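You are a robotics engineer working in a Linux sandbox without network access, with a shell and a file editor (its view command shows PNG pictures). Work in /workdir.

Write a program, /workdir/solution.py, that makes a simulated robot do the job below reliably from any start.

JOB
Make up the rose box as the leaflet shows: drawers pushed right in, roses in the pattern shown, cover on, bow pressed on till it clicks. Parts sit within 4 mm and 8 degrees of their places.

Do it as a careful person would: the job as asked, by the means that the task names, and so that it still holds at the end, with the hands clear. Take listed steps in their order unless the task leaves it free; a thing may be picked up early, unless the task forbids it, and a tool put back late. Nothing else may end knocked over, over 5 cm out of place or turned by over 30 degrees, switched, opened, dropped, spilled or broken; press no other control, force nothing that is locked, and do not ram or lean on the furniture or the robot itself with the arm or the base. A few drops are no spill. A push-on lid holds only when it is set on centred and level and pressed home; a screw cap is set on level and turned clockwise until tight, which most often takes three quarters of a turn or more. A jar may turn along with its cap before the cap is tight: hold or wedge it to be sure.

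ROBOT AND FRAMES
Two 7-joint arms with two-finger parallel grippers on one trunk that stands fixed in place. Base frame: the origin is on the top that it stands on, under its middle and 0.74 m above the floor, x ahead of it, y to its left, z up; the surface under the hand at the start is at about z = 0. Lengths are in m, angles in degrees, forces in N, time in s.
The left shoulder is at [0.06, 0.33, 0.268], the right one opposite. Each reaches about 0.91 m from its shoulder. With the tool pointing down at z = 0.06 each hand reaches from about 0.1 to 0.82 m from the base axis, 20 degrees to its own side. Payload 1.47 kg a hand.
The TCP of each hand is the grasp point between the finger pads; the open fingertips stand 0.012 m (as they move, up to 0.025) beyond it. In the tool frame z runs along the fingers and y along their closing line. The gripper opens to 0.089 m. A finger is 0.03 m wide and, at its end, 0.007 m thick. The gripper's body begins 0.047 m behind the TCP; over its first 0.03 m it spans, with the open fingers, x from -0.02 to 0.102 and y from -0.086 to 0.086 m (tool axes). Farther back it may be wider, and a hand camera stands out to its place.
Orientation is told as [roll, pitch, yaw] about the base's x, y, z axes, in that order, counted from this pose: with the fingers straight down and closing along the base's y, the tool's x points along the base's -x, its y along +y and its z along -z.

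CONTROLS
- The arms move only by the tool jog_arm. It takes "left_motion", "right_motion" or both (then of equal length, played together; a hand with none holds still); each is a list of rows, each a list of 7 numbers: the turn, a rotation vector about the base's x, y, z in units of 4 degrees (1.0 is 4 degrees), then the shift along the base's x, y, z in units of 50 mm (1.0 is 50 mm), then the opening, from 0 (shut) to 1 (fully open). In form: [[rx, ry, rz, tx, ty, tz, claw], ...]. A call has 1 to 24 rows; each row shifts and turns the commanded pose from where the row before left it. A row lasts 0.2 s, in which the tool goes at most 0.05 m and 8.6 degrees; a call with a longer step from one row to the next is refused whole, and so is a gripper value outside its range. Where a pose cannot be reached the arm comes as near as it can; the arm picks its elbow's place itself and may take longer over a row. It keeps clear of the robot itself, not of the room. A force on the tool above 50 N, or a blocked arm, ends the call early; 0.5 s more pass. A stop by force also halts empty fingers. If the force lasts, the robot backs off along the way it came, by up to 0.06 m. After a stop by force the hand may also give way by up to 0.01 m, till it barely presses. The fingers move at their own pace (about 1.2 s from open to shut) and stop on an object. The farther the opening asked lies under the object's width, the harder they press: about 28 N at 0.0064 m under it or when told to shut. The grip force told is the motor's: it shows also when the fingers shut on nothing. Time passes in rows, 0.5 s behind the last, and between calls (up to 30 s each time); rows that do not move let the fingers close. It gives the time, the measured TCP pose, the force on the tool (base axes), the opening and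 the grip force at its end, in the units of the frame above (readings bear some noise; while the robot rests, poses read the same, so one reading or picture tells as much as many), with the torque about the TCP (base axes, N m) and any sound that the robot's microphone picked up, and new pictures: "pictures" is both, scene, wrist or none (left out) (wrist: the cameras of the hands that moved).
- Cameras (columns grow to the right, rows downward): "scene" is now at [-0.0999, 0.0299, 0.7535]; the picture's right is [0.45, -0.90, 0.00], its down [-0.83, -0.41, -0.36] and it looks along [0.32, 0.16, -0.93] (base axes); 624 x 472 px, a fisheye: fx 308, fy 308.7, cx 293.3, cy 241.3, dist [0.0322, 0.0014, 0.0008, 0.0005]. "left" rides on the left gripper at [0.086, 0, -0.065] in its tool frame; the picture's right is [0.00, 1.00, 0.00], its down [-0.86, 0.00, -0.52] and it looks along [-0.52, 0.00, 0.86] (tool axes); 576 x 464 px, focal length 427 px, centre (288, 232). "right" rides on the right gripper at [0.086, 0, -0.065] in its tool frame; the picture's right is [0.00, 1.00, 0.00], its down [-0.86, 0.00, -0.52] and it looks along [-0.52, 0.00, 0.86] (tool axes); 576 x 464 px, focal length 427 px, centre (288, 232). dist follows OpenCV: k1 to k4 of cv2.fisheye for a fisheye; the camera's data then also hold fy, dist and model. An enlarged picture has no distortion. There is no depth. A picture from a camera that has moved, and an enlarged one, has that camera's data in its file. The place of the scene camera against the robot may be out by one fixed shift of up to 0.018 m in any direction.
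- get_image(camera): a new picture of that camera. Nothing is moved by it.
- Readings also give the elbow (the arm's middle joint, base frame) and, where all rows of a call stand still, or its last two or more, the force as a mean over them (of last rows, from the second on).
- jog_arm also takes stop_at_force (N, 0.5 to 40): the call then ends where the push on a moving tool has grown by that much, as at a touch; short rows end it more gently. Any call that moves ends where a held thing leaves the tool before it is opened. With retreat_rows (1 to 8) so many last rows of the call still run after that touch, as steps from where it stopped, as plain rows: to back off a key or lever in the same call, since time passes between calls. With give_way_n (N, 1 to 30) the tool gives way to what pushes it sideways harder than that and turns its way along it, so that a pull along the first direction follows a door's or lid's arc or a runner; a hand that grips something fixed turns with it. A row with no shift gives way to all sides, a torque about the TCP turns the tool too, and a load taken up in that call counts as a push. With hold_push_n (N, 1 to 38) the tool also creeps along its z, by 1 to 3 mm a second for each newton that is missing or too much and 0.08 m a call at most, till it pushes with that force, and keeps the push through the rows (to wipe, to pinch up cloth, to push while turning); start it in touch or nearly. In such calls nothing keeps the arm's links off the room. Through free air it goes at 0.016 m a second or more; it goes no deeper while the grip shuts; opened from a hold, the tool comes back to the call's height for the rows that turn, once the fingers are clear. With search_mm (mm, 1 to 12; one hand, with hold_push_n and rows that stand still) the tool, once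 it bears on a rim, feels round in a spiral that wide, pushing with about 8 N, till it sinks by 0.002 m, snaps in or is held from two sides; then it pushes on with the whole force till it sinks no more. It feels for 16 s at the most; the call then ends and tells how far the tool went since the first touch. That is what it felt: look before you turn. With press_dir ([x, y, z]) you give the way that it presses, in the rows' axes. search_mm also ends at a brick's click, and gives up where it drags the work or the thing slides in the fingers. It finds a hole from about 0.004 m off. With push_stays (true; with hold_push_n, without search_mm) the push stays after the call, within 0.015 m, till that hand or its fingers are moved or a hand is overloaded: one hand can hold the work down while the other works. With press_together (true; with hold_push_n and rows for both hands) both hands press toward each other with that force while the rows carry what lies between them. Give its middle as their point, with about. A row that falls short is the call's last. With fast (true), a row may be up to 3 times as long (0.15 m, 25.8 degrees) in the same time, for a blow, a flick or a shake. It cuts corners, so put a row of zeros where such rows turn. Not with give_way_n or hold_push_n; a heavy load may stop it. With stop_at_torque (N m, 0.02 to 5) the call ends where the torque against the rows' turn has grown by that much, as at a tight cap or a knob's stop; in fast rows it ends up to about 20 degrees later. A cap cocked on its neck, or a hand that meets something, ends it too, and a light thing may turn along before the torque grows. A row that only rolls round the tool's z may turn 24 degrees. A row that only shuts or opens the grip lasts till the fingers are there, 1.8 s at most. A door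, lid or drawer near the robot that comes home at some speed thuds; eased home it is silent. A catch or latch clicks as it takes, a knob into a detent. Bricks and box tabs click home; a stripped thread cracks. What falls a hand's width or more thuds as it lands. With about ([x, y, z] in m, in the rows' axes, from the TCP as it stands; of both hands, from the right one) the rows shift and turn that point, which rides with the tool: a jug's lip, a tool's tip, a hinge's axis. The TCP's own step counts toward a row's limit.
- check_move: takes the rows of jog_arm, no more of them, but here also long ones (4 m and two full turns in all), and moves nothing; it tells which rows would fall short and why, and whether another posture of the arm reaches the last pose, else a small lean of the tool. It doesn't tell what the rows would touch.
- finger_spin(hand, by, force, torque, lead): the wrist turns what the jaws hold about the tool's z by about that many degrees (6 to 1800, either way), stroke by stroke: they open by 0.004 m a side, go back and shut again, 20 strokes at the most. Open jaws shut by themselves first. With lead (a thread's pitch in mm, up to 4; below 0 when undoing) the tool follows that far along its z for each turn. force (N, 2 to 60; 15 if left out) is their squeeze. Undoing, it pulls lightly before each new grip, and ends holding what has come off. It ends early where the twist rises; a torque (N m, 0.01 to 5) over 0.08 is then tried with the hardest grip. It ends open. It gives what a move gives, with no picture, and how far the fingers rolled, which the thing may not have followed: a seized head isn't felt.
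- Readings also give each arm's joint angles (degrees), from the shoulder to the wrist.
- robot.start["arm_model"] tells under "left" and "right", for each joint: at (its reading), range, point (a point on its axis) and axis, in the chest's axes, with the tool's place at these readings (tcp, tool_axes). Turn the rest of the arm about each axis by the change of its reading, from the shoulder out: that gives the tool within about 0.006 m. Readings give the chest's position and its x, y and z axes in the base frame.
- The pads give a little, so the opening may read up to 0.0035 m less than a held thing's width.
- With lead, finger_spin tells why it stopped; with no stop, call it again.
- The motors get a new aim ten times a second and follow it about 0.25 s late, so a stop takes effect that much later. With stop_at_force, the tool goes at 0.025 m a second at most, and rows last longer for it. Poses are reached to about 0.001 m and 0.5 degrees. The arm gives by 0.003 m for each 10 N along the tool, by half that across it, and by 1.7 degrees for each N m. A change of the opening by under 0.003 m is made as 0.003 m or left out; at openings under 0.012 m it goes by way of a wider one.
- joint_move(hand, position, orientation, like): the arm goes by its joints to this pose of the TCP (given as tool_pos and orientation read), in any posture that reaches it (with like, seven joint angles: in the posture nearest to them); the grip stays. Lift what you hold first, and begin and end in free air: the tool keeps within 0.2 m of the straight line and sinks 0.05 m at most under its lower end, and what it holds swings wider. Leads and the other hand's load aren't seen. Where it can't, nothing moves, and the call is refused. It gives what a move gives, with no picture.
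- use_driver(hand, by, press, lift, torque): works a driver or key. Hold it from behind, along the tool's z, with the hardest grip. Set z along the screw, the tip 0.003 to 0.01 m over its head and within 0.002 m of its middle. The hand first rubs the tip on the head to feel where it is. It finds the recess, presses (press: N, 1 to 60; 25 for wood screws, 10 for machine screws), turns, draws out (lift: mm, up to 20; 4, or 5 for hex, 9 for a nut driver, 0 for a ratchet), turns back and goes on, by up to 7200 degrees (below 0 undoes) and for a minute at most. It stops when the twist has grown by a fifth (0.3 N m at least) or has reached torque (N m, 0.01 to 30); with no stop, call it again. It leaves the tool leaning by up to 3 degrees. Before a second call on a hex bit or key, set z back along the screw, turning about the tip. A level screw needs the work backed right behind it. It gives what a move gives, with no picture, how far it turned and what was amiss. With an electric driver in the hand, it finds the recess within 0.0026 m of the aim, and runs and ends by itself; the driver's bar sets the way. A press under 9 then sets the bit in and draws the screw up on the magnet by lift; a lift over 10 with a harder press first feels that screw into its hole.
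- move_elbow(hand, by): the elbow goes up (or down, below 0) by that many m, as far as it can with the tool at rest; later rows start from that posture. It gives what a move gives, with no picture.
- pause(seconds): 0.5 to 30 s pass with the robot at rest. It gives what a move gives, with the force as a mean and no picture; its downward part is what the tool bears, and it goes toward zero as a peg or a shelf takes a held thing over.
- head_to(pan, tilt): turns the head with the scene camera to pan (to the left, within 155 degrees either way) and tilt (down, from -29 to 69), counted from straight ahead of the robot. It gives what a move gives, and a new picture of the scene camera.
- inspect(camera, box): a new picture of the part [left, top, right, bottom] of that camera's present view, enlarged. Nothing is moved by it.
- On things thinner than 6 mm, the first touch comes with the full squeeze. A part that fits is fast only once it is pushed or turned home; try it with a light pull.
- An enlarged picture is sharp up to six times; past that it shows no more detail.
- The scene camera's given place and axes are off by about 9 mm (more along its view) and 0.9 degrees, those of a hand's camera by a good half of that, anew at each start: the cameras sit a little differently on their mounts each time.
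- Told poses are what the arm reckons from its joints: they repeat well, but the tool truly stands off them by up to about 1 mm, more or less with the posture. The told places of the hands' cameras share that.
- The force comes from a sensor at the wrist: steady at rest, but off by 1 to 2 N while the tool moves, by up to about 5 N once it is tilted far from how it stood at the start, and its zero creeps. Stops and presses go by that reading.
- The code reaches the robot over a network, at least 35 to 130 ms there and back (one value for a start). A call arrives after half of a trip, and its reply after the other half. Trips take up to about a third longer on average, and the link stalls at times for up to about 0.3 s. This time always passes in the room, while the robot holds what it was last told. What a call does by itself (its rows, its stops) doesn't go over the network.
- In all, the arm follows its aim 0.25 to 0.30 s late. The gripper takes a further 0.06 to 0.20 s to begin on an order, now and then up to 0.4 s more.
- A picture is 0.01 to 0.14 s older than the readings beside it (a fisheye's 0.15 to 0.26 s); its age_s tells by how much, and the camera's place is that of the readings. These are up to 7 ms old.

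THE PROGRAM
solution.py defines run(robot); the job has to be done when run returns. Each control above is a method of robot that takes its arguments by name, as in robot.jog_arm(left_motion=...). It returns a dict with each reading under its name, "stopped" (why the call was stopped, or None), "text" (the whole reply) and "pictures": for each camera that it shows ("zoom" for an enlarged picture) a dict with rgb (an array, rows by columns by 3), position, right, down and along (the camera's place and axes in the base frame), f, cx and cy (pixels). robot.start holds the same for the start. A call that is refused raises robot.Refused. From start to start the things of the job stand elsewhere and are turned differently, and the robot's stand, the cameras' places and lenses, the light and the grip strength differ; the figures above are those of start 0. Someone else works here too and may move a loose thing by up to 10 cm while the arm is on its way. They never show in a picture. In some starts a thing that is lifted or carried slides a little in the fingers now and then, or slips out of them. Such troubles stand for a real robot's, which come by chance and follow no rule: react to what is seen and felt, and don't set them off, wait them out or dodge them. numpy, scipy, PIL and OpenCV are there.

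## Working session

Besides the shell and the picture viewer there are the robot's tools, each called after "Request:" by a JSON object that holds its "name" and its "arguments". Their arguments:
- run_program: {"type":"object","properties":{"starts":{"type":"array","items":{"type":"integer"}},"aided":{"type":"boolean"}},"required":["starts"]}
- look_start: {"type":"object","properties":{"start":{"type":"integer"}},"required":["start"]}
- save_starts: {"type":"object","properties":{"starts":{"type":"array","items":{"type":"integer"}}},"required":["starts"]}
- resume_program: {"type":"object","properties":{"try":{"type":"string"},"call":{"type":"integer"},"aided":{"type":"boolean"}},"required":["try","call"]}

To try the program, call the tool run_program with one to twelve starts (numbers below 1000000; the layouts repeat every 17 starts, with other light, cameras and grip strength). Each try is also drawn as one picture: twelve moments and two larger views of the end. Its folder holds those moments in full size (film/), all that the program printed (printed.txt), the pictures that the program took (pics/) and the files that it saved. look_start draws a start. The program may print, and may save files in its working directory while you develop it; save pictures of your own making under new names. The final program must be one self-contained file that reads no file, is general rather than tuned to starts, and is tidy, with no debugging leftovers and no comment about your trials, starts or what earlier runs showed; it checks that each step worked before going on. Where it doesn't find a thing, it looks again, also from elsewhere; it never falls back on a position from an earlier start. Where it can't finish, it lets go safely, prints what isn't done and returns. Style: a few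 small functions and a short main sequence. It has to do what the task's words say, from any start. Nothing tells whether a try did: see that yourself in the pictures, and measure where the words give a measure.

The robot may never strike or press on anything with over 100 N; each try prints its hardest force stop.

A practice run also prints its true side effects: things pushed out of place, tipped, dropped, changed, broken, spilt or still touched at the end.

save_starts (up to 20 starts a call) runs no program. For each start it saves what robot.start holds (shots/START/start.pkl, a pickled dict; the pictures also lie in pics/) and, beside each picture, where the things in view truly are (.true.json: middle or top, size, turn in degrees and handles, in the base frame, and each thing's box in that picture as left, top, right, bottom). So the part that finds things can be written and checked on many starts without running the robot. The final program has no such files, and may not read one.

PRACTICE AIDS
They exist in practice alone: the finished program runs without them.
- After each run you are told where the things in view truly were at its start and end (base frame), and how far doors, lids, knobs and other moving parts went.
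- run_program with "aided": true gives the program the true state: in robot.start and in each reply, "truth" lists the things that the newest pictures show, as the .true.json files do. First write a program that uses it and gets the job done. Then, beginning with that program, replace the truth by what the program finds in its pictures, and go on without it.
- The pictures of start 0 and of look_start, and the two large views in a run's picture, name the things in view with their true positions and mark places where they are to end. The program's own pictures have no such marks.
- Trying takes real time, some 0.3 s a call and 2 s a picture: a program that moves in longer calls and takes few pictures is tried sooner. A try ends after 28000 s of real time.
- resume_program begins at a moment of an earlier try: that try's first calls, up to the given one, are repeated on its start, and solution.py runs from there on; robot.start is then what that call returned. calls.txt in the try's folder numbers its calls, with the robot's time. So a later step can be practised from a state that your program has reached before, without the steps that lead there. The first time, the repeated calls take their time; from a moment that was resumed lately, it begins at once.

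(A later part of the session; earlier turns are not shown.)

View /workdir/tmp/a.png

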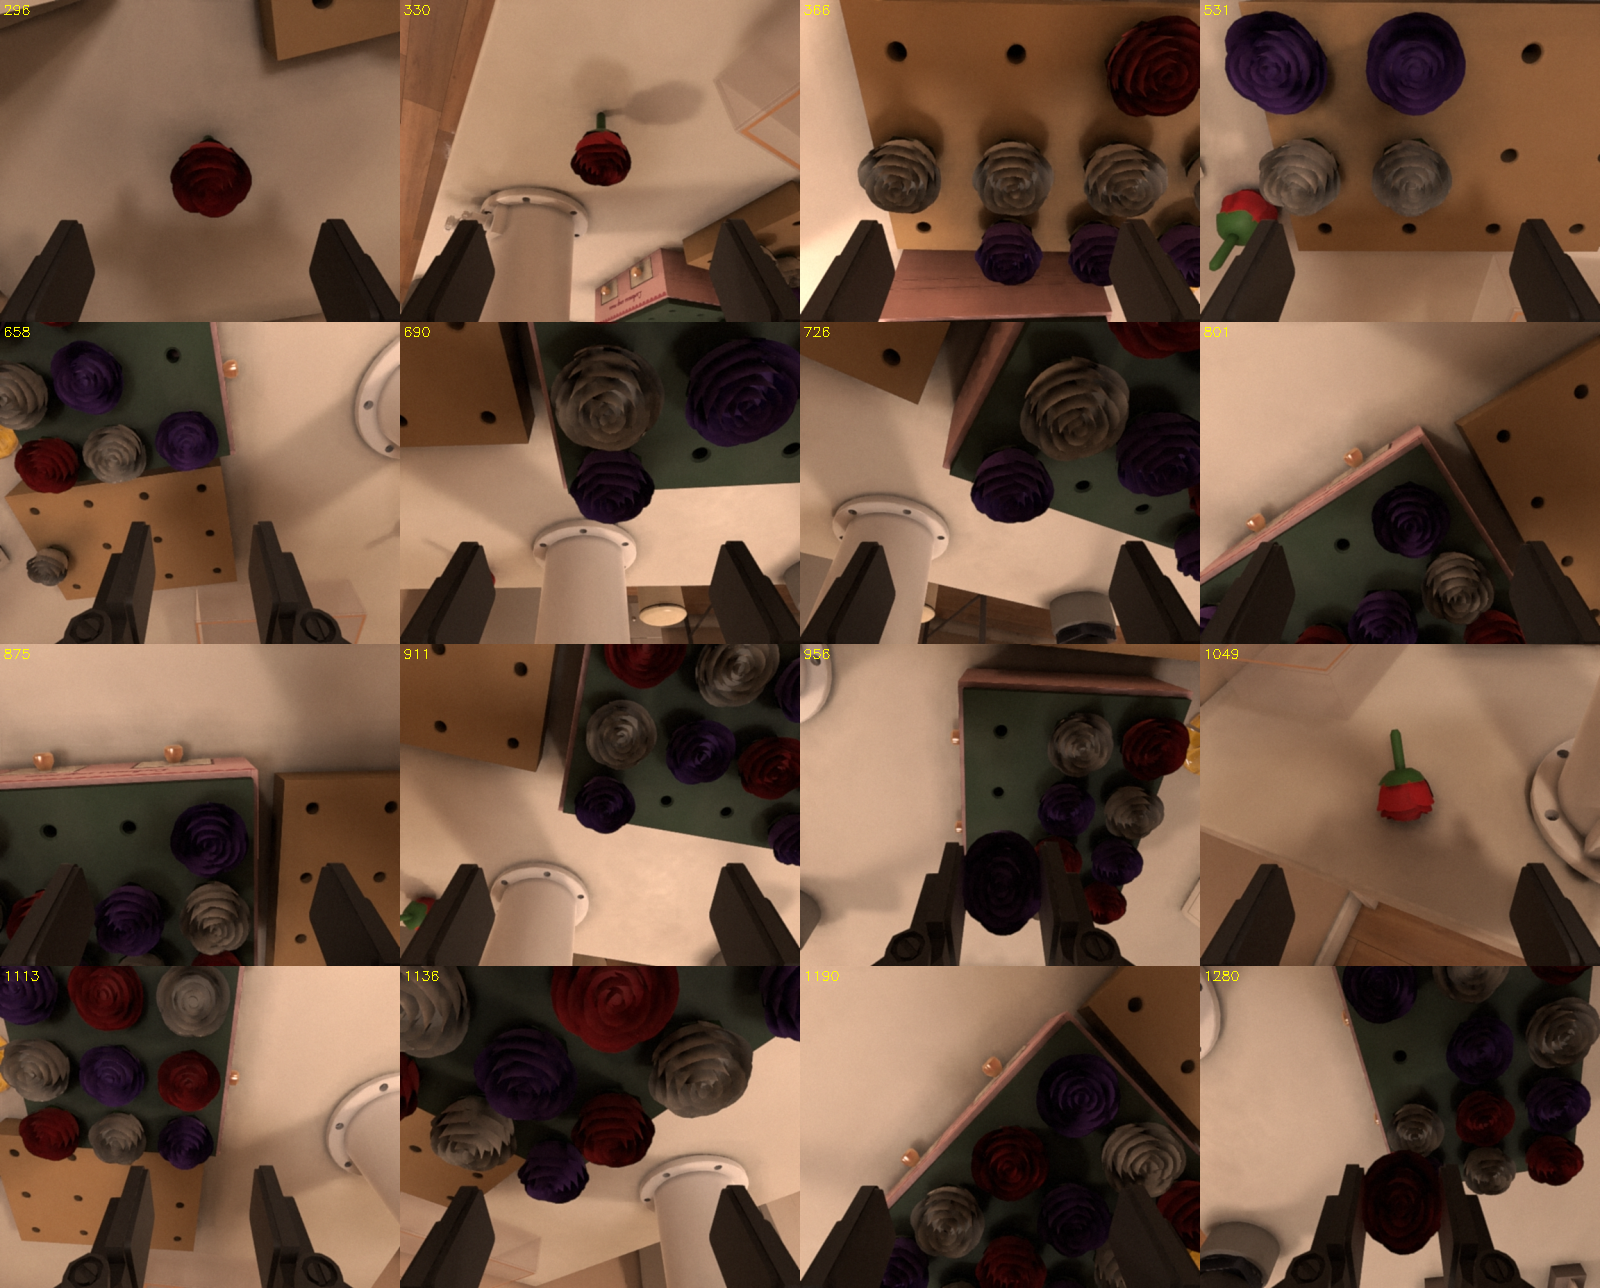

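```bash
cd /workdir && cat src/50_fitting.py
```

```text
# ---------------------------------------------------------------- fitting the parts

LANE, LET_GO = 0.107, 0.041  # how far out of its seat a drawer is set down, and let go


def seat_moves(arm, held, seat):
    """Moves that show the box to the hand's camera and then bring the held part to its seat."""
    box, moves = arm.table.box, []
    part, out = box.seat(seat), -box.axes[:, 1]
    for pos, axes in tool_poses(held, part):
        upright = tool_axes(heading(-axes[:, 0]))
        if part.kind == "drawer":
            sighting = aimed(upright, box.place([SEATS[seat][1][0], 0, FOAM_Z]), 0.3, 20)
            way = [pos + LANE * out + 0.08 * UP, pos + LANE * out, pos + LET_GO * out]
        elif part.is_rose:
            sighting, way = aimed(upright, box.place(HOLES[seat]), 0.21, 18), [pos + 0.04 * UP, pos]
        elif part.kind == "cover":
            sighting, way = aimed(axes, box.place([0, 0, FOAM_Z]), 0.3, 20), [pos + 0.07 * UP, pos]
        else:
            sighting, way = aimed(upright, part.pos + 0.02 * UP, 0.2, 14), [pos + 0.04 * UP, pos]
        if lean(axes) < (58 if arm.held else 47):  # a plan leaves some slack
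            moves.append(Move(arm, [sighting] + [(place, axes) for place in way], 0, open_gap(part), held))
    return moves


def check_box(arm, view):
    """The box as it is known, unless a picture that shows only a part of it clearly shows it elsewhere."""
    box = arm.table.box
    model = Thing("veiled box", box.pos, box.axes) if arm.held and arm.held.kind == "cover" else box
    here, seen = refine([view], model, 0.006), refine([view], model, 0.12)
    _say('check_box', round(norm(seen.place(HOLES) - box.place(HOLES)).mean(), 4), round(seen.score, 2), round(here.score, 2))
    if seen.score > here.score + 0.08:
        arm.table.update(box, replace(box, pos=seen.pos, axes=seen.axes))
        raise Trouble("the box is not where it was")
    return box


def note_drawer(table, arms, seat, knob):
    """Looks at the box, and notes by how much a drawer whose knob ends at a point stands out of its seat."""
    box = look_at_box(table, arms)
    across, along, _ = box.seat(seat).local(knob) + [0, DRAWER_HALF[1] + KNOB, 0]
    _say('drawer out', round(-along, 4), round(across, 4))
    box.ajar[seat] = -along
    if abs(across) > 0.015 or -along > 0.09:
        box.filled.remove(seat)
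        del box.ajar[seat]
        raise Trouble("a drawer has missed its slot")


def set_level(arm, pos, axes):
    """Stands the held drawer on the table; if it has tipped in the fingers, it is let down and gripped anew."""
    arm.feel(pos - 0.009 * UP, axes)
    if not -0.007 < arm.pos[2] - pos[2] < 0.02:
        raise Trouble("the drawer does not come down on the table")
    if arm.pos[2] > pos[2] + 0.002:
        _say('regrip', round(arm.pos[2] - pos[2], 4))
        held = arm.held
        arm.release(0.064)
        arm.go(pos, axes)
        arm.held = held
        arm.set_gap(GRIPS["drawer"].tight)


def fit_drawer(arm, seat, axes):
    """Slides the held drawer half way into its slot."""
    box = check_box(arm, arm.view())
    home, axes = tool_pose(arm.held, box.seat(seat))
    out = -box.axes[:, 1]
    arm.go(home + LANE * out + 0.08 * UP, axes)
    set_level(arm, at_height(home + LANE * out, home[2] - SLOT_Z), axes)
    home = at_height(home, arm.pos[2] + SLOT_Z + 0.001)
    arm.go(home + LANE * out, axes)
    if arm.feel(home + LET_GO * out, axes, force=8):
        arm.feel(home + LANE * out, axes, force=8)
        raise Trouble("the drawer jams")
    box.filled.add(seat)
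    box.ajar[seat] = LET_GO
    drawer = arm.release(0.067)
    arm.go(arm.pos + 0.11 * UP, step=0.015)
    note_drawer(arm.table, [arm], seat, drawer.place([0, -DRAWER_HALF[1] - KNOB, 0]))


def push_moves(arms, box, seat):
    """Moves that bring shut fingers down behind the knob of a drawer and push it home."""
    out = -box.axes[:, 1]
    end = at_height(box.seat(seat).place([0, -DRAWER_HALF[1] - KNOB - FINGER_HALF, 0]), 0.012)
    start = end + (box.ajar[seat] + 0.012) * out
    for arm, side, nod in product(arms, (90, -90), (0, 12, -12, 24, -24)):
        axes = tool_axes(box.yaw + side, nod)
        poses = [(tip - 0.022 * axes[:, 2], axes) for tip in (start + 0.12 * UP, start, end)]
        yield Move(arm, poses, 0.05 * abs(nod), 0)


def push_drawer(table, arms, seat):
    """Pushes a drawer by its knob until the box slides along with it."""
    for attempt in range(3):
        move = begin(push_moves(arms, table.box, seat))
        if not move:
            raise Trouble("there is no way to push a drawer in")
        arm, out, (above, axes), (start, _), (end, _) = move.arm, -table.box.axes[:, 1], *move.poses
        arm.set_gap(0)
        arm.go(start + 0.075 * UP, axes)
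        if arm.feel(start, axes):
            raise Trouble("something stands behind a drawer")
        arm.feel(end - 0.006 * out, axes, force=10, step=0.004)
        knob = arm.pos + 0.022 * axes[:, 2] - FINGER_HALF * out
        arm.go(arm.pos + 0.015 * out, step=0.01)
        arm.go(at_height(arm.pos, above[2]))
        note_drawer(table, [arm], seat, knob)
        if table.box.ajar[seat] < 0.0025 + 0.0005 * attempt:
            del table.box.ajar[seat]
            return
    raise Trouble("a drawer does not go right in")


def aim_rose(arm, tip, axes):
    """Notes where the held rose's stem ends, and gives the tool's axes, near these, that stand it upright."""
    stem = unit(arm.held.pos - tip)
    arm.held = replace(arm.held, pos=tip + HEAD_TO_TIP * stem, axes=turning(arm.held.axes[:, 2], stem) @ arm.held.axes)
    spin = Rotation.from_matrix(turning(axes @ stem, UP)).as_rotvec()
    return Rotation.from_rotvec(spin * ramp(np.degrees(norm(spin)), 3, 8)).as_matrix() @ axes


def stick_in(arm, hole, tip, axes):
    """Feels the tip of the held rose's stem into a hole; tells if it went in, and no deeper than the stem is long.

    Where the stem meets the foam instead, the height tells how to aim once more.
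    """
    for _ in range(2):
        axes = aim_rose(arm, tip, axes)
        above = hole - axes @ tip
        arm.go(above + 0.012 * UP, axes)
        below = above - (STEM + 0.006) * UP
        arm.feel(below, axes, expected=0.01)
        if 0.006 < above[2] - arm.pos[2] < STEM - 0.004:  # the stem rubs in its hole
            arm.feel(below, axes, force=6, expected=0.01)
        depth = above[2] - arm.pos[2]
        _say('depth', round(depth, 4), arm.readings[arm.side + '_ft_force'])
        if depth > 0.015:
            return depth < STEM + 0.0045
        ray = tip - CAMERA_PLACE
        tip = tip + ray * np.clip(depth - 0.002, -0.005, 0.005) / (axes @ ray)[2]
        arm.go(arm.pos + (0.01 + max(depth, 0)) * UP)
    return False


def stands_in(view, goal):
    """Whether a picture shows a rose upright in its seat."""
    rose = rose_near(view, goal)
    _say('planted', round(1000 * norm(rose.pos - goal.pos), 1), round(rose.score, 2), rose.tilt)
    return rose.tilt < 1 and rose.score > 0.3 and norm(rose.pos - goal.pos) < 0.007


def plant_rose(arm, seat, axes):
    """Sticks the held rose into its hole, and looks whether it stands there."""
    known, sighting, view = arm.table.box, (arm.pos, arm.axes), arm.view()
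    box, holes = track_box(arm.table, view)
    if norm(box.pos - known.pos) > 0.015:
        raise Trouble("the box has been moved")
    hole = at_height(holes.get(seat, box.place(HOLES[seat])), FOAM_Z)
    seen = find_stem_tip(view, arm.load)
    tip = (seen - arm.pos) @ arm.axes if seen is not None else arm.held.place([0, 0, -HEAD_TO_TIP])
    _say('tip', (tip * 1000).round(1), (arm.held.place([0, 0, -HEAD_TO_TIP]) * 1000).round(1), seen is not None, seat in holes, len(holes), _held(arm))
    if not stick_in(arm, hole, tip, axes):
        arm.go(arm.pos + 0.04 * UP, step=0.01)
        arm.go(*sighting)
        unload(arm)
        raise Trouble("a rose does not go into its hole")
    box.filled.add(seat)
    arm.release(open_gap(box.seat(seat)))
    arm.go(arm.pos + 0.04 * UP, step=0.01)
    arm.go(*sighting)
    if not stands_in(arm.view(), box.seat(seat)):
        box.filled.remove(seat)
        raise Trouble("a rose does not stand in its hole")


def nest_cover(arm, goal, corner):
    """Lowers one corner of the held cover beside the foam, draws it against the foam, and lets the rest down."""
    signs = np.r_[corner, 0]
    point = signs * np.r_[FOAM_HALF, 0]

    def pose(out, height, tilt):
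        axes = goal.axes @ turn("XY", -3.2 * tilt * signs[1], 2.5 * tilt * signs[0])
        place = goal.place(point + out * signs) + height * UP - axes @ point
        return tool_pose(arm.held, replace(goal, pos=place, axes=axes))

    for step in ((0.003, 0.014, 1), (0.003, 0.002, 1), (-0.004, 0.002, 1), (-0.003, 0.003, 0), (-0.003, -0.005, 0)):
        arm.feel(*pose(*step), force=5, step=0.004)
        _say('nest', step, (arm.pos - pose(*step)[0]).round(4))
    return goal.moved(-0.003 * goal.axes @ signs)


def put_cover(arm, seat, axes):
    """Puts the held cover on, and feels with the open fingers whether its top is as low as it should be.

    If it isn't, even from the opposite corner, the cover goes back on the table to be taken anew.
    """
    view, grip = arm.view(), GRIPS["cover"]
    box = check_box(arm, view)
    twist = cover_twist(view, arm.load, arm.axes[:, 1])
    _say('cover in hand', _err(arm.load.turned(twist)), _err(arm.load), _held(arm))
    arm.held = arm.load.turned(twist).seen_from(arm.pos, arm.axes)
    goal = max((box.seat(seat), box.seat(seat).turned(180)), key=lambda goal: goal.axes[:, 0] @ arm.load.axes[:, 0])
    arm.go(*tool_pose(arm.held, goal.moved(0.06 * UP)))
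    for corner in ((1, 1), (-1, -1)):
        goal = nest_cover(arm, goal, corner)
        cover = arm.release(grip.wide)
        arm.feel(arm.pos - 0.016 * UP, force=5)
        top = arm.lowest()
        _say('cover top', round(top, 4))
        if top < goal.pos[2] + COVER_Z + 0.003:
            arm.table.update(box, box.moved(goal.pos - box.seat(seat).pos)).filled.add(seat)
            return arm.go(arm.pos + 0.09 * UP, step=0.015)
        arm.go(arm.pos + 0.004 * UP)
        arm.set_gap(grip.tight)
        arm.held = replace(cover, pos=at_height(cover.pos, top - COVER_Z)).seen_from(arm.pos, arm.axes)
        arm.feel(arm.pos + 0.015 * UP, force=10)
    arm.go(arm.pos + 0.07 * UP, step=0.012)
    unload(arm)
    raise Trouble("the cover does not go down")


def press_home(arm, **options):
    """Presses down harder and harder until something has clicked."""
    for force in (20, 30, 38):
        if not arm.clicked:
            arm.jog(rows=8, hold_push_n=force, press_dir=[0, 0, -1], **options)
            _say('press', force, arm.pos, arm.readings[arm.side + '_ft_force'])


def put_bow(arm, seat, axes):
    """Feels the held bow onto the cover's peg and presses it till it clicks, with the shut fingers if need be."""
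    box, view = arm.table.box, arm.view()
    peg = refine([view], Thing("peg", box.seat(COVER).pos), 0.02)
    seen = peg if peg.score > 0.5 else refine([view], box.seat(COVER), 0.02)
    shift = seen.pos - box.seat(COVER).pos
    _say('peg', shift.round(4), peg.score, _held(arm))
    if seen.score < 0.1 or norm(shift) > 0.01:
        raise Trouble("the box is not where it was")
    pos = box.seat(seat).pos + shift / 2 - axes @ arm.held.pos
    arm.go(pos + 0.03 * UP, axes)
    arm.clicked = False
    arm.feel(pos - 0.004 * UP, axes)
    _say('bow', (arm.pos - pos).round(4), arm.readings[arm.side + '_ft_force'])
    press_home(arm, search_mm=6)
    _say('bow', (arm.pos - pos).round(4), arm.readings[arm.side + '_ft_force'])
    if not arm.clicked and arm.pos[2] > pos[2] + 0.01:
        raise Trouble("the bow does not find its peg")
    bow = arm.release(GRIPS["bow"].wide)
    arm.go(arm.pos + 0.04 * UP, step=0.015)
    if not arm.clicked:
        arm.set_gap(0)
        arm.go(at_height(bow.pos, arm.pos[2]), tool_axes(heading(-axes[:, 0])))
        arm.feel(arm.pos - 0.04 * UP)
        press_home(arm)
    if not arm.clicked:
        raise Trouble("the bow does not click")
    box.filled.add(seat)
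    arm.go(arm.pos + 0.05 * UP, step=0.015)


FITTERS = {"drawer": fit_drawer, "cover": put_cover, "bow": put_bow, **dict.fromkeys(COLOURS, plant_rose)}
```

```bash
cd /workdir && cat src/15_camera.py src/30_survey.py
```

```text
# ---------------------------------------------------------------- pictures

def ramp(value, none, full):
    return ((value - none) / (full - none)).clip(0, 1)


def texture(light):
    """How much fine detail there is round each pixel."""
    level = np.log(light + 0.04)
    detail = cv2.GaussianBlur(abs(level - cv2.GaussianBlur(level, (0, 0), 2)), (0, 0), 1.5)
    return cv2.erode(cv2.dilate(detail, np.ones((3, 3))), np.ones((9, 9)))


def lines(image):
    """The narrow bright parts of an image, strongest along their middle."""
    return cv2.GaussianBlur(cv2.morphologyEx(image, cv2.MORPH_TOPHAT, np.ones((27, 27))), (0, 0), 4)


# How much a pixel looks like something, from its log red/green (a), log blue/green (b) and lightness.
CHANNELS = {
    "light": lambda a, b, light: light,
    "red": lambda a, b, light: ramp(a - abs(b), 0.35, 0.6),
    "purple": lambda a, b, light: ramp(b, 0.2, 0.4) * ramp(a, 0, 0.1) * ramp(light, 0.6, 0.45),
    "white": lambda a, b, light: (ramp(np.hypot(a, 0.7 * b), 0.26, 0.17) * (0.6 + 0.4 * ramp(light, 0.85, 0.6))
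                                  * ramp(light, 0.05, 0.09) * ramp(texture(light), 0.006, 0.014)
                                  * ramp(-a - 0.5 * b, 0.15, 0.07)),
    "green": lambda a, b, light: ramp(-a - b, 0.45, 0.65) * ramp(-a, 0.1, 0.2),
    "foam": lambda a, b, light: ramp(-a - 0.5 * b, 0.05, 0.17) * ramp(light, 0.8, 0.6),
    "yellow": lambda a, b, light: ramp(-b - a, 0.17, 0.33) * ramp(-b, 0.28, 0.42) * ramp(a, -0.1, 0),
    "pink": lambda a, b, light: ramp(a, 0.12, 0.22) * ramp(b, 0, 0.08) * ramp(a - b, 0, 0.08) * ramp(light, 0.2, 0.3),
    "lilac": lambda a, b, light: ramp(b - a, 0, 0.08) * ramp(b, 0.1, 0.2) * ramp(light, 0.2, 0.3) * ramp(a, 0, 0.05),
    "peg": lambda a, b, light: ramp(abs(a - 0.44), 0.2, 0.1) * ramp(abs(b - 0.15), 0.15, 0.08) * ramp(light, 0.3, 0.4),
    "copper": lambda a, b, light: ramp(a - b, 0, 0.4),
    "rim": lambda a, b, light: lines(ramp(a - b, 0, 0.4)),
    "brown": lambda a, b, light: ramp(a - b, 0.3, 0.45) * ramp(-b, 0.12, 0.22),
    "wall": lambda a, b, light: ramp(a - b, 0.1, 0.22),
    "cream": lambda a, b, light: ramp(light, 0.35, 0.8),
    "dim": lambda a, b, light: ramp(light, 0.72, 0.45),
    "ink": lambda a, b, light: ramp(light, 0.8, 0.55),
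    "other": lambda a, b, light: np.maximum(ramp(texture(light), 0.01, 0.03), ramp(light, 0.45, 0.35)),
}


def square(middle, count, step):
    """A level grid of points round the middle: rows go along x, columns along y."""
    offsets = np.arange(-count, count + 1) * step
    return middle + np.stack(np.broadcast_arrays(offsets[:, None], offsets[None], 0.0), -1)


class Camera:
    """A camera with what has been learnt of it: how it sits on its mount, and its colour cast."""

    def __init__(self):
        self.mount = np.zeros(7)  # turn (radians) and shift in its own axes, share of focal length
        self.casts = []

    def white(self, rgb):
        """The table's colour in a picture: the bright part of it, with the cast of the first pictures."""
        pixels = rgb[::6, ::6].reshape(-1, 3)
        low, high = np.percentile(pixels[:, 1], [72, 94])
        bright = np.median(pixels[(pixels[:, 1] >= low) & (pixels[:, 1] <= high)], axis=0)
        self.casts.append(bright)
        usual = np.median(self.casts[:9], axis=0)
        return usual * max(bright[1] / usual[1], 0.85)


class View:
    """A picture, and the way between its pixels and the base frame."""

    def __init__(self, camera, picture):
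        self.camera, self.picture = camera, picture
        rgb = cv2.GaussianBlur(np.asarray(picture["rgb"], np.float32), (0, 0), 0.8)
        rgb /= camera.white(rgb)
        red, green, blue = np.log(rgb + 0.04).transpose(2, 0, 1)
        self.colour = red - green, blue - green, rgb.mean(2)
        self.channels = {"seen": (np.asarray(picture["rgb"]).max(2) > 0).astype(np.float32)}
        self.channels["seen"] = cv2.morphologyEx(self.channels["seen"], cv2.MORPH_CLOSE, np.ones((9, 9)))
        self.centre = np.array([picture["cx"], picture["cy"]])
        self.told_axes = np.array([picture["right"], picture["down"], picture["along"]], float).T

    eye = property(lambda self: self.picture["position"] + self.told_axes @ self.camera.mount[3:6])
    axes = property(lambda self: self.told_axes @ Rotation.from_rotvec(self.camera.mount[:3]).as_matrix())
    focal = property(lambda self: self.picture["f"] * (1 + self.camera.mount[6]))

    def pixels(self, points):
        local = (points - self.eye) @ self.axes
        return self.centre + self.focal * local[..., :2] / local[..., 2:].clip(1e-3)

    def onto(self, points, z):
        """Where the points appear on a level plane."""
        return self.eye + (points - self.eye) * (z - self.eye[2]) / (points - self.eye)[..., 2:]

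    def channel(self, name):
        if name not in self.channels:
            self.channels[name] = CHANNELS[name](*self.colour).astype(np.float32)
        return self.channels[name]

    def sample(self, name, points):
        """A channel's values at a grid of points."""
        border = cv2.BORDER_CONSTANT if name == "seen" else cv2.BORDER_REPLICATE
        where = self.pixels(points).clip(-9, 9999).astype(np.float32)
        return cv2.remap(self.channel(name), where, None, cv2.INTER_LINEAR, borderMode=border)

    def outline(self, points):
        return cv2.convexHull(self.pixels(points).clip(-9999, 9999).astype(np.int32))

    def shows(self, point, radius):
        """Whether the picture holds all of a level disc."""
        return self.sample("seen", square(point, 4, radius / 4)).mean() > 0.9

    def hide(self, balls):
        """Marks what lies behind the hull of some balls as not seen."""
        balls = balls[(balls[:, :3] - self.eye) @ self.axes[:, 2] > balls[:, 3]]
        if len(balls):
            rim = turn("Z", np.arange(0, 360, 30))[:, :, 0] @ self.axes.T
            points = balls[:, None, :3] + (1.15 * balls[:, None, 3:] + 0.002) * rim
            cv2.fillConvexPoly(self.channels["seen"], self.outline(points.reshape(-1, 3)), 0)

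    def without(self, things, margin):
        """The same view with some things and the arms' columns marked as not seen."""
        view = copy(self)
        view.channels = {**self.channels, "seen": self.channels["seen"].copy()}
        for thing in things:
            view.hide(np.concatenate([solid.corners() for solid in thing.solids()]) + [0, 0, 0, margin])
        for column in COLUMNS:
            view.hide(column.corners())
        return view


def flatten(pictures, step=0.0015):
    """Joins pictures that were taken from one place into one that looks straight down on the table."""
    grid = square(np.array([0.38, 0.22, 0]), int(0.82 / step), step)
    grid = grid[abs(grid[:, 0, 0] - 0.4) < 0.47]
    rgb, nearest = np.zeros(grid.shape, np.uint8), np.ones(grid.shape[:2])
    for picture in pictures:
        view = View(Camera(), picture)
        pixels = view.pixels(grid).astype(np.float32)
        off = abs(2 * pixels / picture["rgb"].shape[1::-1] - 1).max(-1) + 0.01
        rgb[off < nearest] = cv2.remap(picture["rgb"], pixels, None, cv2.INTER_LINEAR)[off < nearest]
        nearest = np.minimum(nearest, off)
    row, column = (view.eye - grid[0, 0])[:2] / step
    return dict(rgb=rgb, position=view.eye, right=(0, 1, 0), down=(1, 0, 0), along=(0, 0, -1),
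                f=view.eye[2] / step, cx=column, cy=row)


# ---------------------------------------------------------------- looking over the table

class Bench:
    """The robot with its two arms and its scene camera, and what it knows of the table."""

    def __init__(self, robot):
        self.robot, self.table, self.camera = robot, Table(), Camera()
        readings = dict(robot.start)
        self.arms = [Arm(side, robot, readings, self.table) for side in ("right", "left")]
        self.arms[0].other, self.arms[1].other = self.arms[::-1]
        self.calibrated = False

    free_arms = property(lambda self: [arm for arm in self.arms if not arm.held])
    filled = property(lambda self: self.table.box.filled if self.table.box else set())

    def rest(self):
        for arm in sorted(self.arms, key=lambda arm: arm.pos[2]):
            arm.choose_home()
            arm.rest()

    def scene(self):
        """The table from above, joined from three enlarged pictures of the scene camera."""
        picture = self.robot.head_to(pan=10, tilt=58)["pictures"]["scene"]
        view, tiles = View(Camera(), picture), []
        for y in (-0.28, 0.14, 0.58):
            ray = unit([0.36, y, 0] - view.eye) @ view.axes
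            middle = view.centre + view.focal * np.arccos(ray[2]) * unit(ray[:2])
            box = np.r_[(middle - 145).clip(0), np.minimum(middle + 145, np.subtract(picture["rgb"].shape[1::-1], 1))]
            tiles.append(self.robot.inspect(camera="scene", box=box.astype(int).tolist())["pictures"]["zoom"])
        view = View(self.camera, flatten(tiles))
        hide_robot(view, self.arms)
        return view


def side_looks(arms, box, side):
    """Moves that show the box's top and its front (side 1) or its back (side -1)."""
    yaws = box.yaw + 90 * side + np.array([0, 15, -15, 30, -30])
    return look_moves(arms, box.place([0, -0.03 * side, 0.05]), 0.27, (52, 45), yaws)


def learn_box(bench):
    """Calibrates both hands' cameras on the holes of the box, and finds on which side its slots are."""
    table, evidence = bench.table, 0.0
    for arm in bench.arms:
        sightings = []
        for side in (0, 1, -1, 2):
            box = table.box
            if side in (1, -1):
                view = look(side_looks([arm], box, side))
            elif len(sightings) < 3:
                yaws = heading(arm.axes[:, 0]) + np.arange(-120, 121, 30) if side else range(0, 360, 30)
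                view = look(look_moves([arm], box.place([0, 0, FOAM_Z]), 0.25, (59, 50) if side else (88, 72), yaws))
            else:
                break
            box = view and refine([view], box, 0.12)
            holes = find_holes(view, box) if box else {}
            if len(holes) >= 6:
                sightings.append((view, list(holes), view.pixels(np.array(list(holes.values())))))
                box = table.update(table.box, calibrate(arm.camera, sightings, box))
            if box and box.score > 0.25:
                evidence += slot_evidence(view, box) - slot_evidence(view, box.turned(180))
    if evidence == 0:
        raise Trouble("the box and its slots are not to be seen")
    table.update(table.box, table.box.turned(0 if evidence > 0 else 180))
    bench.calibrated = True


def locate_leaflet(table, scene):
    leaflet = refine([scene], find(scene, Thing("leaflet", MIDDLE), 0.6, [0])[0], 0.04)
    table.things = [thing for thing in table.things if thing.kind != "leaflet"] + [refine([scene], leaflet)]


def locate_box(bench, scene):
    """Finds the box, and moves the scene camera's view to where the hands' cameras see it."""
    table = bench.table
    box = replace(table.box or Thing("box", MIDDLE), pos=MIDDLE)
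    table.things = [refine([scene], find(scene, box, 0.6, range(-90, 90, 3))[0])]
    rough = table.box
    locate_leaflet(table, scene)
    if not bench.calibrated:
        table.find_walls(scene, 0.075)
        table.map_clutter([scene], keep=False)
        bench.rest()
        learn_box(bench)
    else:
        look_at_box(table, bench.arms, 0.28)
    scene.camera.mount[3:6] += (table.box.pos - rough.pos) @ scene.told_axes
    locate_leaflet(table, scene)


def track_box(table, view):
    """Follows the box in a hand's picture; gives it, with the holes that show empty."""
    box = view and refine([view], table.box, 0.12)
    if not box or box.score < 0.15:
        raise Trouble("the box is not where it was")
    holes = find_holes(view, box)
    return table.update(table.box, fit_to_holes(box, holes) if holes else box), holes


def rose_near(view, goal):
    """How the rose at one of the box's seats stands or lies in a picture."""
    return search([view], rose_poses(goal.kind, goal.pos, FOAM_Z), 0.02, 0.0015)[0]


def look_at_box(table, arms, distance=0.25):
    """Follows the box from above, and strikes off the roses that are not in their holes after all."""
    view = look(look_moves(arms, table.box.place([0, 0, FOAM_Z]), distance))
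    box, holes = track_box(table, view)
    for seat in box.filled.intersection(range(len(HOLES))) if COVER not in box.filled else ():
        rose = rose_near(view, box.seat(seat))
        if seat in holes or rose.tilt > 1 and rose.score > 0.5:
            _say('STRUCK OFF', seat, seat in holes, round(rose.score, 2), loud=True)
            box.filled.remove(seat)
    return box


def sweep(bench, views, most):
    """Adds hands' pictures of those parts of the table that none of the views shows."""
    table = bench.table
    grid = table.grid + 0.03 * UP
    unseen = (clearance(np.insert(grid, 3, 0.015, -1), table.solids()) > 0) & (abs(grid[..., 0] - 0.28) < 0.3)
    unseen &= np.min([norm(grid[..., :2] - shoulder[:2]) for shoulder in SHOULDER.values()], axis=0) < 0.7
    unseen &= norm(grid - table.box.pos) < 0.62
    for view in views:
        unseen &= view.sample("seen", grid) < 0.5
    for _ in range(most):
        patches = ndimage.binary_opening(unseen, np.ones((7, 7)))
        if not patches.any():
            return
        spot = grid[patches][ndimage.gaussian_filter(patches * 1.0, 14)[patches].argmax()]
        view = look(move for distance in (0.38, 0.3) for move in look_moves(bench.arms, spot, distance, (80, 65)))
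        unseen &= norm(grid - spot) > 0.06
        if view:
            views.append(view)
            unseen &= ndimage.minimum_filter(view.sample("seen", grid), 5) < 0.5


def guesses_in(view, kind, table):
    """Where things of a kind may be in a view of the table."""
    middle = at_height(view.onto(view.eye + view.axes[:, 2], 0), 0) if view.picture["along"][2] > -1 else MIDDLE
    reach = 0.62 if middle is MIDDLE else 0.3
    if kind in COLOURS:
        on_top = search([view], rose_poses(kind, table.box.pos, FOAM_Z), 0.11, 0.003, 4)
        on_table = search([view], rose_poses(kind, middle, 0, 30), reach, 0.003, 7)
        return [rose for rose in on_top if rose.score > 0.5] + on_table
    if kind == "cover":
        pegs = search([view], [Thing("peg", middle)], reach, 0.002, 3)
        return [find(view, Thing(kind, at_height(peg.pos, 0)), 0.012, range(-90, 90, 2))[0] for peg in pegs]
    yaws = {"drawer": range(-180, 180, 10), "rack": range(-90, 90, 4), "bow": [0]}[kind]
    on_top = find(view, table.box.seat(BOW), 0.08, yaws) if kind == "bow" and COVER in table.box.filled else []
    return on_top + find(view, Thing(kind, middle), reach, yaws, 3)


def sight(table, views, thing):
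    """A thing as some close views show it, or None if it isn't there."""
    if thing.is_rose:
        seen = refine_rose(views, thing, table.floor)
    else:
        seen = (refine_cover if thing.kind == "cover" else refine)(views, thing)
    return seen if seen.score > LEAST_SCORE[thing.kind] else None


def examine(bench, views, guess):
    """Checks a guess in hands' pictures from close by, taken now if need be; gives it back if none can be had."""
    middle = guess.pos if guess.is_rose else guess.pos + 0.03 * UP
    radius, distance = {"cover": (0.07, 0.3), "rack": (0.07, 0.32)}.get(guess.kind, (0.035, 0.25))
    close = [view for view in views if norm(view.eye - middle) < distance + 0.09 and view.shows(middle, radius)
             and unit(view.eye - middle)[2] > 0.78]
    for needed in range(1, 3 if guess.is_rose and bench.table.floor(middle) != RACK_Z else 2):
        if len(close) < needed:
            yaws = heading(close[0].eye - middle) + np.arange(-90, 91, 30) if close else range(0, 360, 30)
            view = look(look_moves(bench.arms, middle, distance, (62, 72) if close else (88, 72, 59, 45), yaws))
            close += [view] * bool(view)
            views += [view] * bool(view)
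        if not close:
            return guess
        close.sort(key=lambda view: norm(view.eye - middle))
        sure = needed > 1 and guess.score > 0.7  # something may stand in the way of the second picture
        guess = sight(bench.table, close[:needed], guess) or (guess if sure else None)
        if not guess:
            return None
    return guess


def gather(bench, views, kind, count, earlier, last_try):
    """Puts up to so many things of a kind on the table's list, trying the likeliest places first.

    A new guess that can't be looked at from close by counts only at the last try, when there is no better one.
    """
    def add(thing):
        if thing and thing.score >= LEAST_SCORE[thing.kind] and len(table.all(kind)) < count and is_new(table, thing):
            table.things.append(thing)

    table, tried, unchecked = bench.table, [], []
    guesses = [guess for view in views for guess in guesses_in(view, kind, table)]
    earlier = [replace(thing, score=LEAST_SCORE[kind]) for thing in earlier if thing.kind == kind]
    for guess in sorted(guesses + earlier, key=lambda guess: -guess.score):
        if len(table.all(kind)) >= count or len(tried) >= count + 3 or guess.score < 0.7 * LEAST_SCORE[kind]:
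            break
        if is_new(table, guess) and all(norm(guess.pos - place) > 0.03 for place in tried):
            thing = examine(bench, views, guess)
            if thing is guess and guess not in earlier:
                unchecked.append(guess)
            else:
                tried.append(guess.pos)
                add(thing)
    for guess in unchecked * last_try:
        add(guess)


def is_new(table, thing):
    """Whether a thing could be at its place, given what is already known to be on the table."""
    kinds = COLOURS if thing.is_rose else [thing.kind]
    known = [other for other in table.things + table.box.contents() if other.kind in kinds]
    if any(norm((other.pos - thing.pos)[:2]) < 0.03 for other in known):
        return False
    leaflet = table.all("leaflet")[0].local(thing.pos)
    behind = leaflet[0] > 0.025 and abs(leaflet[1]) < 0.2
    stray = thing.kind == "rack" and norm(thing.pos - table.box.pos) > 0.55
    return not (behind or stray) and clearance(np.r_[thing.pos, 0], STAND + table.walls) > 0 and thing.pos[0] > -0.05


def wanted(bench):
    """How many things of each kind should be loose on the table."""
    counts = Counter(["rack"] + [SEATS[number][0] for number in bench.table.box.open_seats(range(len(SEATS)))])
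    counts.subtract(arm.held.kind for arm in bench.arms if arm.held)
    return {kind: counts[kind] for kind in ("rack", "cover", "drawer", "bow", "purple", "red", "white")}


def survey(bench):
    """Finds everything anew: first from above, then with the hands' cameras."""
    table, earlier, first = bench.table, bench.table.things, not bench.table.known.any()
    bench.rest()
    scene = bench.scene()
    locate_box(bench, scene)
    views, more = [scene], []
    sweep(bench, views, 4 * first)
    for thorough in (False, True):
        for kind, count in wanted(bench).items():
            if thorough and len(table.all(kind)) < count and not more:
                more = views[1:]
                sweep(bench, more, 10)
                views = [scene] + more
            if len(table.all(kind)) < count:
                table.map_clutter([scene], keep=False)
                gather(bench, views, kind, count, earlier, thorough)
    align(scene, [thing for thing in table.things if thing.kind != "leaflet"])
    locate_leaflet(table, scene)
    if first:
        table.find_walls(scene, 0.04)
    table.map_clutter(views)
```

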